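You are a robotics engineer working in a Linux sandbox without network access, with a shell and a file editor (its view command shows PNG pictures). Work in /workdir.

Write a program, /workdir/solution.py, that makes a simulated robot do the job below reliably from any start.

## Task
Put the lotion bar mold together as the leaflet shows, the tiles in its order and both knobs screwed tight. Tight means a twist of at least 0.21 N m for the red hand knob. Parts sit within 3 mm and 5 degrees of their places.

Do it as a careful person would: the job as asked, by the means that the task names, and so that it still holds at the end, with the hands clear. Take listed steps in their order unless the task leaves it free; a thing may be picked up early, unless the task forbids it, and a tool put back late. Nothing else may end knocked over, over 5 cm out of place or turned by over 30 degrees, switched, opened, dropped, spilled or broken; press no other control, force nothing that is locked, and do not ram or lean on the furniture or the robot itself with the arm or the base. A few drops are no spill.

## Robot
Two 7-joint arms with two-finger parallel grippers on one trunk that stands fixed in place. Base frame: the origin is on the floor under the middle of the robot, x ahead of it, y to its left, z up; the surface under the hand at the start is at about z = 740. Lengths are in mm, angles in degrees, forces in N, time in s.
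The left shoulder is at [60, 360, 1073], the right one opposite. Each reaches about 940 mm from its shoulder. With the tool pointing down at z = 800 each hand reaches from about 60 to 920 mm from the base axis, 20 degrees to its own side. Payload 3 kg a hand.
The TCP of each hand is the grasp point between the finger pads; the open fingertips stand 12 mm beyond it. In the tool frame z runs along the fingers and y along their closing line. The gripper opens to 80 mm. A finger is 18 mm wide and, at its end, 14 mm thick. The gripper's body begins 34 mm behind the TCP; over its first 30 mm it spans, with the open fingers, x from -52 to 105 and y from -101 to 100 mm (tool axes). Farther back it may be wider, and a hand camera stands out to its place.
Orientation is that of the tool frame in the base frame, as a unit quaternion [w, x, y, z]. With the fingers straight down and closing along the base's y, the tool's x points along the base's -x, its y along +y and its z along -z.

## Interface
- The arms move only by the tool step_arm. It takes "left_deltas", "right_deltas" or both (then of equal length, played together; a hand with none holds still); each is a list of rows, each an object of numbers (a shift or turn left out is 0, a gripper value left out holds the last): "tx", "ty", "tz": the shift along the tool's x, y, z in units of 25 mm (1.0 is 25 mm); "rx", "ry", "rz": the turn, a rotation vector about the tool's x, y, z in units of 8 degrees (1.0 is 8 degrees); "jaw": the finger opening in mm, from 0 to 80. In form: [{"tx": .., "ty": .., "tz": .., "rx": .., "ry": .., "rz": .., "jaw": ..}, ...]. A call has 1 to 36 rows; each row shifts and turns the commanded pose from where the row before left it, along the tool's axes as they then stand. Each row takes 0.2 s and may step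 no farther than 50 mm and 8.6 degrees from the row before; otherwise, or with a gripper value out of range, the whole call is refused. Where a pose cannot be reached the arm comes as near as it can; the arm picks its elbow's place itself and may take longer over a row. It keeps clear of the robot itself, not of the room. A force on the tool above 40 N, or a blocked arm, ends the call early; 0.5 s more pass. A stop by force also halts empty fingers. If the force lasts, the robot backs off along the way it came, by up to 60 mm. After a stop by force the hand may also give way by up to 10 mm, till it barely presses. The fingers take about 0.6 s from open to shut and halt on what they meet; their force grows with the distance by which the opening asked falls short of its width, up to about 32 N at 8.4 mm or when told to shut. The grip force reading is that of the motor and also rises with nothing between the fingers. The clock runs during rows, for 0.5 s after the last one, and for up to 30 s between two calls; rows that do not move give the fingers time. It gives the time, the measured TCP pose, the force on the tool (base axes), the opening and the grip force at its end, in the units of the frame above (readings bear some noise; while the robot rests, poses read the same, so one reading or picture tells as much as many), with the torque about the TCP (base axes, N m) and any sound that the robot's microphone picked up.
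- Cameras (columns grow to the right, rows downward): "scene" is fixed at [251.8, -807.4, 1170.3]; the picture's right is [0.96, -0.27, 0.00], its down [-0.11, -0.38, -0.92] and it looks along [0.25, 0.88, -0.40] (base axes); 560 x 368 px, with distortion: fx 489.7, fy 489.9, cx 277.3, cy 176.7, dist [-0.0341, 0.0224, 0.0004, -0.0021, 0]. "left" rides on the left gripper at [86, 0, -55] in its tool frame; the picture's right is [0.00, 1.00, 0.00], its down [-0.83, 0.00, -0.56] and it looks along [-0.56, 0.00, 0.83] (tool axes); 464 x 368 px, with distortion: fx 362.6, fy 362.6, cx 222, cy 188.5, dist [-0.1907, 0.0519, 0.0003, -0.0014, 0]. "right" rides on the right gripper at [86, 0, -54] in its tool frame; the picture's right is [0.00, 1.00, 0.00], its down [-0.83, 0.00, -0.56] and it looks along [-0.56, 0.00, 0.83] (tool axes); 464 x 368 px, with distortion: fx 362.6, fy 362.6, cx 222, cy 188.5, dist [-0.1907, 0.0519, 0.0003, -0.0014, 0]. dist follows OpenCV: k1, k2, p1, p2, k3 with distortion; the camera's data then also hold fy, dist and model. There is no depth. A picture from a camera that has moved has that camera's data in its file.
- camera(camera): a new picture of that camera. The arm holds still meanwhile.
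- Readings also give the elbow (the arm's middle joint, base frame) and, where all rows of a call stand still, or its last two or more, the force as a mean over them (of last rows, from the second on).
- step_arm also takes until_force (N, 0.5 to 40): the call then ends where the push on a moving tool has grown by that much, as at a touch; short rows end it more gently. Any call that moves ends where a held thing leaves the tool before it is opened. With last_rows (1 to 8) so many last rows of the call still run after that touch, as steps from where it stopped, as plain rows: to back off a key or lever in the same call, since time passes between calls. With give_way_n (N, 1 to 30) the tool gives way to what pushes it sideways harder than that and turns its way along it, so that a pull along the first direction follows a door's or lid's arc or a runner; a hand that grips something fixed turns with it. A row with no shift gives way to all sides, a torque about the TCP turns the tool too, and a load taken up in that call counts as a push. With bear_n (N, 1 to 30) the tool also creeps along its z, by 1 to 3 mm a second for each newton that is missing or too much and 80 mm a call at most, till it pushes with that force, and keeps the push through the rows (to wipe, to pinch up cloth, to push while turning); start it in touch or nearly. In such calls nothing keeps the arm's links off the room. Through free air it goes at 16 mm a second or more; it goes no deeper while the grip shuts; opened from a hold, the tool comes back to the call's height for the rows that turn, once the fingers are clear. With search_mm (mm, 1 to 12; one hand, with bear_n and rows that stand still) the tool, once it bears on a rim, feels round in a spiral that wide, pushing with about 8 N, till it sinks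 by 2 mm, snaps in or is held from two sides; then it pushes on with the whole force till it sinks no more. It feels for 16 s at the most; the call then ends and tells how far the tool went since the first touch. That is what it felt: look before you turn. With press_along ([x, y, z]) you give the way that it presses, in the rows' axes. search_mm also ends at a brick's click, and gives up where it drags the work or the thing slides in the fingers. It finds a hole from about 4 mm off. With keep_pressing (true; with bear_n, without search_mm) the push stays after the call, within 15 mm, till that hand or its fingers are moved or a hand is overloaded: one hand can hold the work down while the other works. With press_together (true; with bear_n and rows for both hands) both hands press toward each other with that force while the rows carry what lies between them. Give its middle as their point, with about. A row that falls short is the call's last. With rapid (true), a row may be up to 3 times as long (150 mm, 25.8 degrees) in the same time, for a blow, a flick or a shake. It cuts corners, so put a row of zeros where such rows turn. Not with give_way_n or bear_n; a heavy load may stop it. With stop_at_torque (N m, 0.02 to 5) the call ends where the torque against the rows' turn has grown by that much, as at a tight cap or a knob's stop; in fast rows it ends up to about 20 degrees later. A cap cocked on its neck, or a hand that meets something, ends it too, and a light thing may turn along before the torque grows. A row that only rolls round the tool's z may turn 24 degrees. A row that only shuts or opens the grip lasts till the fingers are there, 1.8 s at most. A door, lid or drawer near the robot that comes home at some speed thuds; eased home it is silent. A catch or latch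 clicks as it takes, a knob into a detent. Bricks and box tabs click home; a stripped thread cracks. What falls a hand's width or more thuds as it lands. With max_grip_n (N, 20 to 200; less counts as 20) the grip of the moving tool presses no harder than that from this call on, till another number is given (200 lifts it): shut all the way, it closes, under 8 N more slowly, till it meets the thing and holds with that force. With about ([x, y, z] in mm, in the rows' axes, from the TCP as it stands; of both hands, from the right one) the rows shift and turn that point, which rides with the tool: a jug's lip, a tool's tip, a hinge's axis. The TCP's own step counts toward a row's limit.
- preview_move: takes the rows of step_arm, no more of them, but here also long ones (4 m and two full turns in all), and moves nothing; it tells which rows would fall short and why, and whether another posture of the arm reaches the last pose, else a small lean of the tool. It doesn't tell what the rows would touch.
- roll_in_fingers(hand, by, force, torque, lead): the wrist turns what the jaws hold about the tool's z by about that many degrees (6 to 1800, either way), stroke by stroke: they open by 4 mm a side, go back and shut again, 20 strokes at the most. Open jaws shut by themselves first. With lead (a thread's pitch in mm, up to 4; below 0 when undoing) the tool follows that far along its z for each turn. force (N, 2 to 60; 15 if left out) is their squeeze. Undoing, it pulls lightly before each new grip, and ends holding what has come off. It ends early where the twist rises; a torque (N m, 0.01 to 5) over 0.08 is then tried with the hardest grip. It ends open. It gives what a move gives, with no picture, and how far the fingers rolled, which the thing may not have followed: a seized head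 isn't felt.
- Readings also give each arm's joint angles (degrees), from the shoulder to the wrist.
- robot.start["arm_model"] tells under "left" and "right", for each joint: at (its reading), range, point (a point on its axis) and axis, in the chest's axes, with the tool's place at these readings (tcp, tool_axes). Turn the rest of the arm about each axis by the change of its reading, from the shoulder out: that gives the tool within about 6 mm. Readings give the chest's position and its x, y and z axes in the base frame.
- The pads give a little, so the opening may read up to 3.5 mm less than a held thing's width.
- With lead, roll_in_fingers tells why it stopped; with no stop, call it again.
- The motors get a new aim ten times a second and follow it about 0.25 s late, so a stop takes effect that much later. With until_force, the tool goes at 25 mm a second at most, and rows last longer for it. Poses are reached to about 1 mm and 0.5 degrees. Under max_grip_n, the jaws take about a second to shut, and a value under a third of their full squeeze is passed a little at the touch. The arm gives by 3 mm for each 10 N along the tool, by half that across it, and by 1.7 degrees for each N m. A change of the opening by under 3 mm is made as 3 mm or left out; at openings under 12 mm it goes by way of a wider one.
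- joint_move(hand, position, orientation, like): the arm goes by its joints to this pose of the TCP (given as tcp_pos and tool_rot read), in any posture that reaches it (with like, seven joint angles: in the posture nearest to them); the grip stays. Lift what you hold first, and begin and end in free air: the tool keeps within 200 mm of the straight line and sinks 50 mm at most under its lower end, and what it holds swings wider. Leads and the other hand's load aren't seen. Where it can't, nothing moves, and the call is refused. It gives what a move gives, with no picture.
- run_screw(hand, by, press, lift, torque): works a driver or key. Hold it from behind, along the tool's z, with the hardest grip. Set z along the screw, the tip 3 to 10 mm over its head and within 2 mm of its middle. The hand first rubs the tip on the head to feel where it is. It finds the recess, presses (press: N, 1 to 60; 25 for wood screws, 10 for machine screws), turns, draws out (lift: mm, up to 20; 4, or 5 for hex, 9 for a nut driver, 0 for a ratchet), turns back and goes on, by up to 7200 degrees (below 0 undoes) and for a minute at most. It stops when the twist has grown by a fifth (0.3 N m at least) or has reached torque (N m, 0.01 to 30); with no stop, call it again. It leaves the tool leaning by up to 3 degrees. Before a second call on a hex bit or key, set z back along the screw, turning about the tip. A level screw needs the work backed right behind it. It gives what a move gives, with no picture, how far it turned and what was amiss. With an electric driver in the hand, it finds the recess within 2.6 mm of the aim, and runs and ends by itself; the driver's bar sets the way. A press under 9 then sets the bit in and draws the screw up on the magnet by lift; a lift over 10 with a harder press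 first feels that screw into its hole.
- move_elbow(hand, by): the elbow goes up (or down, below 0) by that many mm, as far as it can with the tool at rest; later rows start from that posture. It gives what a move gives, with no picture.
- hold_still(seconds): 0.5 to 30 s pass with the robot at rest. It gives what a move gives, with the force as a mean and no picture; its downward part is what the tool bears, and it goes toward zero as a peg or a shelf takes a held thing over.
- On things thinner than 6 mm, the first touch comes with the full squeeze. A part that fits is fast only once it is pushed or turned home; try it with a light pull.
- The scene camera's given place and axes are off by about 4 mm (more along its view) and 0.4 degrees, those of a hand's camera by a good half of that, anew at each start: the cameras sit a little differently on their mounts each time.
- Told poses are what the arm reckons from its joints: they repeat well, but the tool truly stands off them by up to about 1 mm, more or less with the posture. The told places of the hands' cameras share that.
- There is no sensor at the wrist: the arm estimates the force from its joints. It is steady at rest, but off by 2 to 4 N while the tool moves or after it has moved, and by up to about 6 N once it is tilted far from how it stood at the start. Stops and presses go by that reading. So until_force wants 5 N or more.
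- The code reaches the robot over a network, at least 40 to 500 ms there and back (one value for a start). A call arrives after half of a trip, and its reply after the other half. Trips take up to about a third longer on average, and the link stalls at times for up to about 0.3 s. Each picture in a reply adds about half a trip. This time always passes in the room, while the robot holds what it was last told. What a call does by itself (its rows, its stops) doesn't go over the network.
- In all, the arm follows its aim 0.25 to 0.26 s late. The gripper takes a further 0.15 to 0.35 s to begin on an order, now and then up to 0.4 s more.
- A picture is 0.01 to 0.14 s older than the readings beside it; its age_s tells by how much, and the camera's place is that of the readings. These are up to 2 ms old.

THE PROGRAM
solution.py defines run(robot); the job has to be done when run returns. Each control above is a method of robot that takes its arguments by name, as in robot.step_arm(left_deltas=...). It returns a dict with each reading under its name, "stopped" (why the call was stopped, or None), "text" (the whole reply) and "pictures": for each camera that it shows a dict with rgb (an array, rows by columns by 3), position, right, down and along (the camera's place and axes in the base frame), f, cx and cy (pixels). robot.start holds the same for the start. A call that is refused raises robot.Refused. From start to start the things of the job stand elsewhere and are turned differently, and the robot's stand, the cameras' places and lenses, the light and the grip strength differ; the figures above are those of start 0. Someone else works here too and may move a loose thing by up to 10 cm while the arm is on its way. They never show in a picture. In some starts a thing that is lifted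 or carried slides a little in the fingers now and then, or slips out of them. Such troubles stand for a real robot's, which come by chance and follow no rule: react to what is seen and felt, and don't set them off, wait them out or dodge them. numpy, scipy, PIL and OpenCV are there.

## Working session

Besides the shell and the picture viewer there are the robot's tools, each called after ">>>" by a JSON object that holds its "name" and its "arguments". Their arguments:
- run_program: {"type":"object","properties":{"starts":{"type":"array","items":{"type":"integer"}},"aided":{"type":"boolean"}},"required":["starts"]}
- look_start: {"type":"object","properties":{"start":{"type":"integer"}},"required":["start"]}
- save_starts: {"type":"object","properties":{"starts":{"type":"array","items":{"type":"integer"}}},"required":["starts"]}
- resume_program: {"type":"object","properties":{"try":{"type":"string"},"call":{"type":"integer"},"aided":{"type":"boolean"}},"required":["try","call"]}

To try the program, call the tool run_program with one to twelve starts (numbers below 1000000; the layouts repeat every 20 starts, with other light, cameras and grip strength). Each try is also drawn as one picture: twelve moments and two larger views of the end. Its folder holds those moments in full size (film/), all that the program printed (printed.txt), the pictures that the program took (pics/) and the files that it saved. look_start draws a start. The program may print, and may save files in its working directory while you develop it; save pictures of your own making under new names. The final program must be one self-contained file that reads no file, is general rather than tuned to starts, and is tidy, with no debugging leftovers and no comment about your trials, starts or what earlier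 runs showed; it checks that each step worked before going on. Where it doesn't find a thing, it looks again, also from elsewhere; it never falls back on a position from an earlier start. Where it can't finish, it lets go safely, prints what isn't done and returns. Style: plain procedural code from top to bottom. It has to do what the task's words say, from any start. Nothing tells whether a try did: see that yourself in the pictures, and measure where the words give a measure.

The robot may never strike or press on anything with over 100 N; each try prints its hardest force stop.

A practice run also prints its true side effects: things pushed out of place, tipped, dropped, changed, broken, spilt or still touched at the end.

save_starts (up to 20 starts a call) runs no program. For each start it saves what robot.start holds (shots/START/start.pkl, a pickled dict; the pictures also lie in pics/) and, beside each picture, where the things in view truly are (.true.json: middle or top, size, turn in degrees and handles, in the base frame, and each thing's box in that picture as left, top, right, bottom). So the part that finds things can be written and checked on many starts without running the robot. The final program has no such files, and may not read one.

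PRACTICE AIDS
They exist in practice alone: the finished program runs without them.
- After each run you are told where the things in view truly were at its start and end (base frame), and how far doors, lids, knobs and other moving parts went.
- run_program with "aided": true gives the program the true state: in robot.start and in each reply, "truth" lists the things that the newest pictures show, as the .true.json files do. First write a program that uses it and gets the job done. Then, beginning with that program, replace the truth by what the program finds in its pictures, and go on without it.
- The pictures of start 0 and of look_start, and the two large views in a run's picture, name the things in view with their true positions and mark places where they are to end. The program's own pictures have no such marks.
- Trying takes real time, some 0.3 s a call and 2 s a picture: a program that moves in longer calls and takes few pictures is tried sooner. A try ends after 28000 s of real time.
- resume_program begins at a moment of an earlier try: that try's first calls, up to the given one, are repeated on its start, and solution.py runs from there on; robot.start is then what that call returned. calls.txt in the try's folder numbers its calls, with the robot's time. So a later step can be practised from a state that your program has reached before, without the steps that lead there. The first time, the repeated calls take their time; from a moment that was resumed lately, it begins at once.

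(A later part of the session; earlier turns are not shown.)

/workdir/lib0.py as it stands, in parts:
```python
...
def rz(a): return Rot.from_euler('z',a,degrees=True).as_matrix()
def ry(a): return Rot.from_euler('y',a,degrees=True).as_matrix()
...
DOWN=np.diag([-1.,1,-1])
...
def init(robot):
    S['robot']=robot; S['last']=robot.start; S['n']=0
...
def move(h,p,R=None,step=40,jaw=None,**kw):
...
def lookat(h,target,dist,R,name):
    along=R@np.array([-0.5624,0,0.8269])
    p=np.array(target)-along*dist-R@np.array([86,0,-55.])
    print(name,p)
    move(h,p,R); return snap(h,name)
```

View /workdir/tmp/a.png

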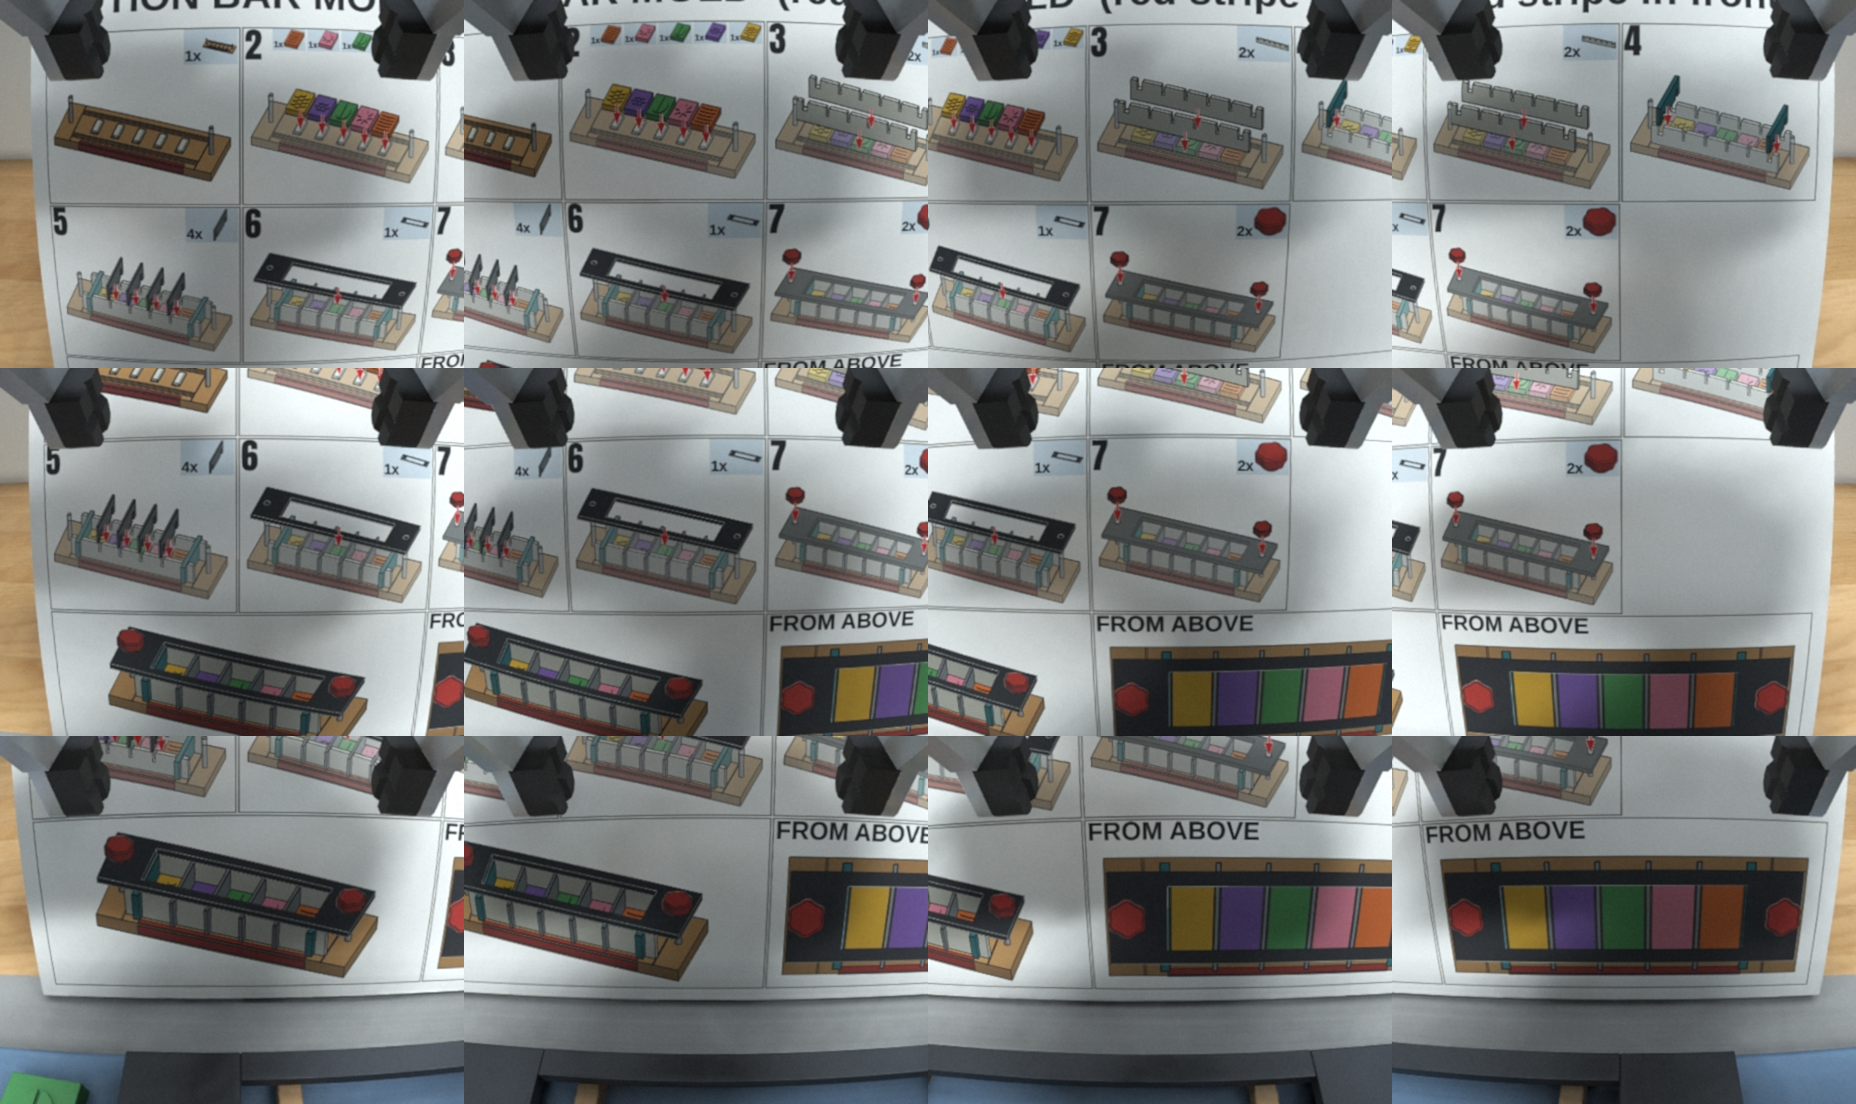

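View /workdir/tmp/b.png

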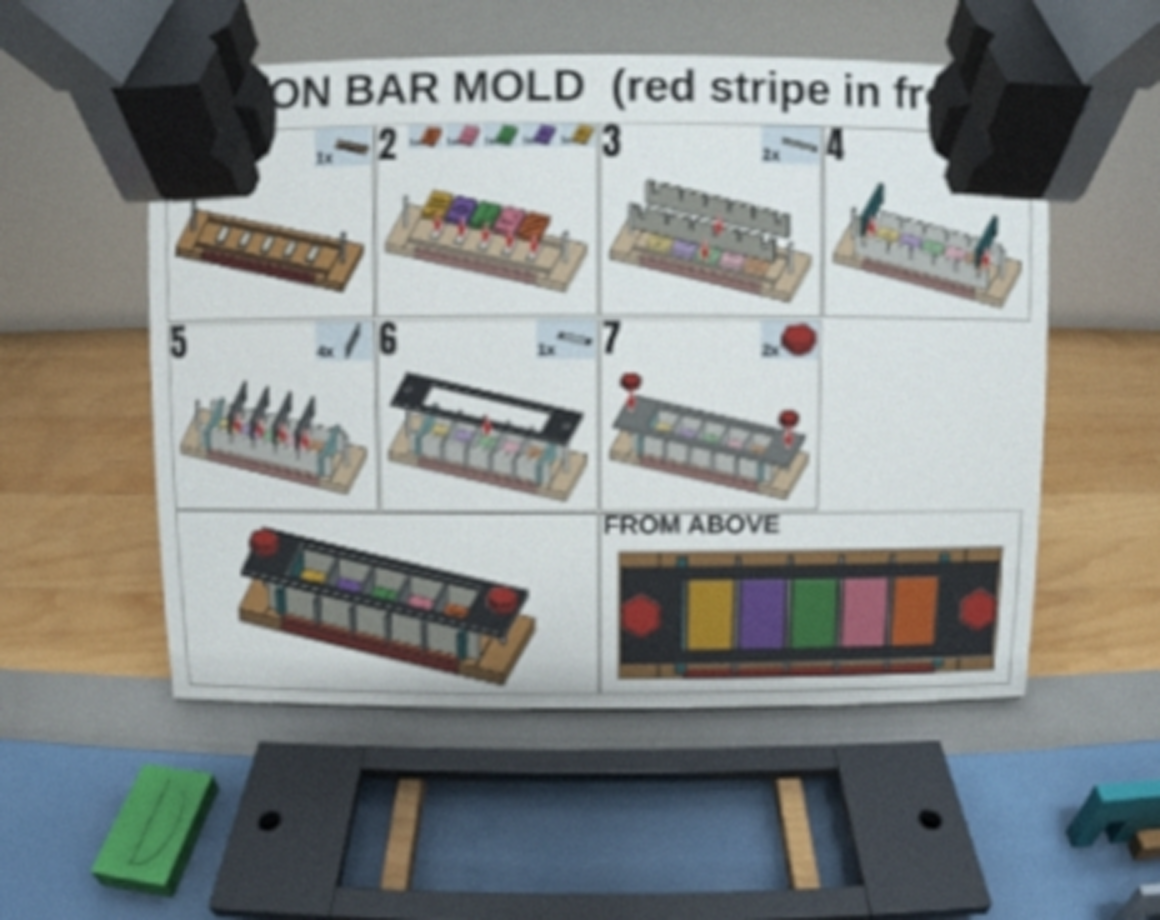

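```bash
cd /workdir; cat lib0.py > solution.py; cat >> solution.py <<'E'
def run(robot):
    init(robot)
    r=move('left',[450,330,1030],DOWN)
    h='right'
    lookat(h,[511,-60,765],330,ry(25)@DOWN,'base_top')
    lookat(h,[511,-160,765],190,ry(25)@DOWN,'base_topR')
    lookat(h,[511,-60,765],190,ry(25)@DOWN,'base_topM')
    lookat(h,[511,40,765],190,ry(25)@DOWN,'base_topL')
    lookat(h,[511,40,765],200,ry(-15)@DOWN,'base_obL')
    lookat(h,[511,-160,765],200,ry(-15)@DOWN,'base_obR')
    move(h,[480,-160,930],DOWN)
    lookat(h,[396,-130,780],160,ry(25)@DOWN,'wall_topR')
    lookat(h,[396,10,780],160,ry(25)@DOWN,'wall_topL')
    lookat(h,[373,-130,775],170,ry(-20)@DOWN,'wall_obR')
    lookat(h,[373,10,775],170,ry(-20)@DOWN,'wall_obL')
    move(h,[400,-200,930],DOWN)
    lookat(h,[406,-305,770],170,ry(-25)@DOWN,'end_ob')
    lookat(h,[449,-305,770],170,ry(-5)@DOWN,'div_ob')
    lookat(h,[449,-305,780],160,ry(30)@DOWN,'div_top')
    move(h,[480,-305,930],DOWN)
    lookat(h,[449,-305,770],190,rz(90)@ry(-15)@DOWN,'div_side')
    lookat(h,[396,-170,770],190,rz(90)@ry(-10)@DOWN,'wall_side')
    lookat(h,[511,-170,770],190,rz(90)@ry(-10)@DOWN,'base_side')
    lookat(h,[625,-170,770],190,rz(90)@ry(-10)@DOWN,'frame_side')
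    move(h,[480,-305,1000],DOWN)
    h='left'
    lookat(h,[436,150,760],160,ry(25)@DOWN,'knob_top')
    lookat(h,[436,150,760],160,ry(-25)@DOWN,'knob_ob')
    lookat(h,[510,135,760],160,ry(25)@DOWN,'tile_top')
    lookat(h,[447,291,755],170,ry(-25)@DOWN,'tile_ob')
    lookat(h,[625,30,770],200,ry(15)@DOWN,'frame_top')
    move('left',[450,330,1030],DOWN)
E
cat > mos.py <<'E'
import sys,pickle,cv2,numpy as np
def mos(run,names,out,cols=2,scale=2,rot=True):
    ims=[]
    for n in names:
        r=pickle.load(open(f'{run}/{n}.pkl','rb'))
        p=list(r['pictures'].values())[0]
        im=p['rgb'][:,:,::-1]
        if rot: im=cv2.rotate(im,cv2.ROTATE_180)
        im=cv2.resize(im,None,fx=scale,fy=scale,interpolation=cv2.INTER_CUBIC)
        cv2.putText(im,n,(5,20),0,0.6,(0,255,255),2); ims.append(im)
    while len(ims)%cols: ims.append(ims[0]*0)
    cv2.imwrite(out,np.vstack([np.hstack(ims[i:i+cols]) for i in range(0,len(ims),cols)]))
if __name__=='__main__':
    mos(sys.argv[1],sys.argv[5:],sys.argv[2],int(sys.argv[3]),float(sys.argv[4]))
E
```

```text
(no output)
```

>>> {"name": "run_program", "arguments": {"starts": [0], "aided": true}}

```text
start 0: the program ran to its end; ended at 67 s after 50 calls; force stops 0; side effects: none; picture: runs/004_start0/film.png
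truly, at the start (base frame, mm): mold base middle [511.0, -60.0, 790.0], turned -90.0 degrees; honeycomb tile middle [510.0, 135.0, 756.0], turned -55.0 degrees; flower tile middle [526.0, 323.0, 746.0], turned 97.0 degrees; leaf tile middle [626.0, 127.0, 756.0], turned -95.0 degrees; star tile middle [447.0, 291.0, 752.0], turned 144.0 degrees; stripe tile middle [614.0, 329.0, 746.0], turned -102.0 degrees; long mold wall middle [373.0, -60.0, 772.0], turned -90.0 degrees; long mold wall middle [419.0, -60.0, 772.0], turned -90.0 degrees; mold end middle [621.0, -305.0, 769.0], turned 0.0 degrees; mold divider middle [578.0, -305.0, 769.0], turned 0.0 degrees; mold divider middle [535.0, -305.0, 769.0], turned 0.0 degrees; mold divider middle [492.0, -305.0, 769.0], turned 0.0 degrees; mold divider middle [449.0, -305.0, 769.0], turned 0.0 degrees; mold end middle [406.0, -305.0, 769.0], turned 0.0 degrees; clamp frame middle [625.0, -60.0, 766.0], turned -90.0 degrees; red hand knob middle [436.0, 150.0, 760.0], turned -90.0 degrees
truly, at the end (base frame, mm): mold base middle [511.0, -60.0, 790.0], turned -90.0 degrees; honeycomb tile middle [510.0, 135.0, 756.0], turned -55.0 degrees; flower tile middle [526.0, 323.0, 746.0], turned 97.0 degrees; leaf tile middle [626.0, 127.0, 756.0], turned -95.0 degrees; star tile middle [447.0, 291.0, 752.0], turned 144.0 degrees; stripe tile middle [614.0, 329.0, 746.0], turned -102.0 degrees; long mold wall middle [373.0, -60.0, 772.0], turned -90.0 degrees; long mold wall middle [419.0, -60.0, 772.0], turned -90.0 degrees; mold end middle [621.0, -305.0, 769.0], turned 0.0 degrees; mold divider middle [578.0, -305.0, 769.0], turned 0.0 degrees; mold divider middle [535.0, -305.0, 769.0], turned 0.0 degrees; mold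 divider middle [492.0, -305.0, 769.0], turned 0.0 degrees; mold divider middle [449.0, -305.0, 769.0], turned 0.0 degrees; mold end middle [406.0, -305.0, 769.0], turned 0.0 degrees; clamp frame middle [625.0, -60.0, 766.0], turned -90.0 degrees; red hand knob middle [436.0, 150.0, 760.0], turned -90.0 degrees
-0.4  0.2  0.1] [-0.06 -0.04  0.25] F [0.3, 0.2, -0.9] w 79.9 None []
wall_topL [425.05935188  10.         851.74492832]
right t 18.6 err [-0.5  0.1 -0. ] [-0.31 -0.18  0.19] F [1.0, -1.1, -1.4] w 79.9 None []
wall_obR [ 334.70374357 -130.          852.1261871 ]
right t 21.2 err [-0.4  0.4 -0.9] [ 0.42  0.55 -0.39] F [0.2, 2.7, -1.1] w 79.9 None []
wall_obL [334.70374357  10.         852.1261871 ]
right t 23.1 err [ 0.1 -0.4 -0.5] [-0.32 -0.28 -0.17] F [-0.6, 1.8, 0.6] w 79.9 None []
right t 25.4 err [ 0.9  0.  -0.2] [ 0.34 -0.11  0.11] F [1.0, 1.0, -0.2] w 79.9 None []
end_ob [ 361.12748227 -305.          843.49496   ]
right t 29.5 err [ 0.6 -0.3  0.4] [-0.05 -0.07  0.22] F [0.0, 3.1, 0.3] w 79.9 None []
div_ob [ 431.97038297 -305.          854.40997652]
right t 31.2 err [ 0.1 -0.8 -0.1] [0.   0.19 0.  ] F [-1.6, 1.5, -0.3] w 79.9 None []
div_top [ 484.20175479 -305.          848.93922781]
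right t 33.4 err [ 0.5  1.  -0.4] [-0.11  0.02  0.03] F [0.2, -0.7, -0.9] w 79.9 None []
right t 35.2 err [-1.2 -1.  -0.6] [ 0.23 -0.34  0.11] F [-0.1, 0.3, 0.0] w 79.9 None []
div_side [ 449.         -351.57362055  863.23372204]
right t 38.4 err [-0.3  0.8  1.1] [-0.22  0.51 -0.18] F [0.4, 0.6, 0.0] w 79.9 None []
wall_side [ 396.         -208.27053957  866.93809807]
right t 40.1 err [-0.2 -0.  -0.4] [ 0.06 -0.3  -0.27] F [0.6, -0.6, -0.8] w 79.9 None []
base_side [ 511.         -208.27053957  866.93809807]
right t 42.3 err [1.  0.1 0.1] [-0.01  0.08  0.01] F [0.4, 0.8, -1.2] w 79.9 None []
frame_side [ 625.         -208.27053957  866.93809807]
right t 43.9 err [ 0.2  0.9 -0.2] [-0.02  0.4   0.12] F [-0.2, -0.8, -0.1] w 79.9 None []
right t 47.3 err [-1.3 -0.3 -1.2] [ 0.   -0.34  0.11] F [-0.2, -0.5, 0.3] w 79.9 None []
knob_top [465.05935188 150.         831.74492832]
left t 50.2 err [0.6 1.3 1.1] [ 0.06 -0.18 -0.25] F [-0.3, 0.4, 1.0] w 79.9 None []
knob_ob [399.71918767 150.         828.37750601]
left t 53.8 err [-0.4 -0.8 -1.5] [-0.14  0.18  0.09] F [0.9, -1.4, 1.1] w 79.9 None []
tile_top [539.05935188 135.         831.74492832]
left t 56.7 err [-0.2 -0.5  1. ] [-0.07 -0.18 -0.34] F [0.4, 0.1, 0.4] w 79.9 None []
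tile_ob [402.12748227 291.         828.49496   ]
left t 59.8 err [-0.7 -0.8  0.5] [-0.07  0.04  0.34] F [0.5, -0.7, 2.4] w 79.9 None []
frame_top [627.99073032  30.         883.47242102]
left t 63.1 err [-1.   0.4 -1.6] [ 0.34 -0.05 -0.04] F [0.7, 0.1, 0.3] w 79.9 None []
left t 66.8 err [ 1.  -1.1 -0.3] [0.   0.23 0.  ] F [-0.1, 0.8, 0.6] w 79.9 None []
```

```bash
cd /workdir; R=runs/004_start0; python3 mos.py $R tmp/a.png 2 2 base_top base_topL base_obL base_side;  python3 mos.py $R tmp/b.png 2 2 wall_topL wall_obL wall_side wall_obR; python3 mos.py $R tmp/c.png 2 2 end_ob div_top div_side frame_side;  python3 mos.py $R tmp/d.png 2 2 knob_top knob_ob tile_ob frame_top
```

```text
(no output)
```

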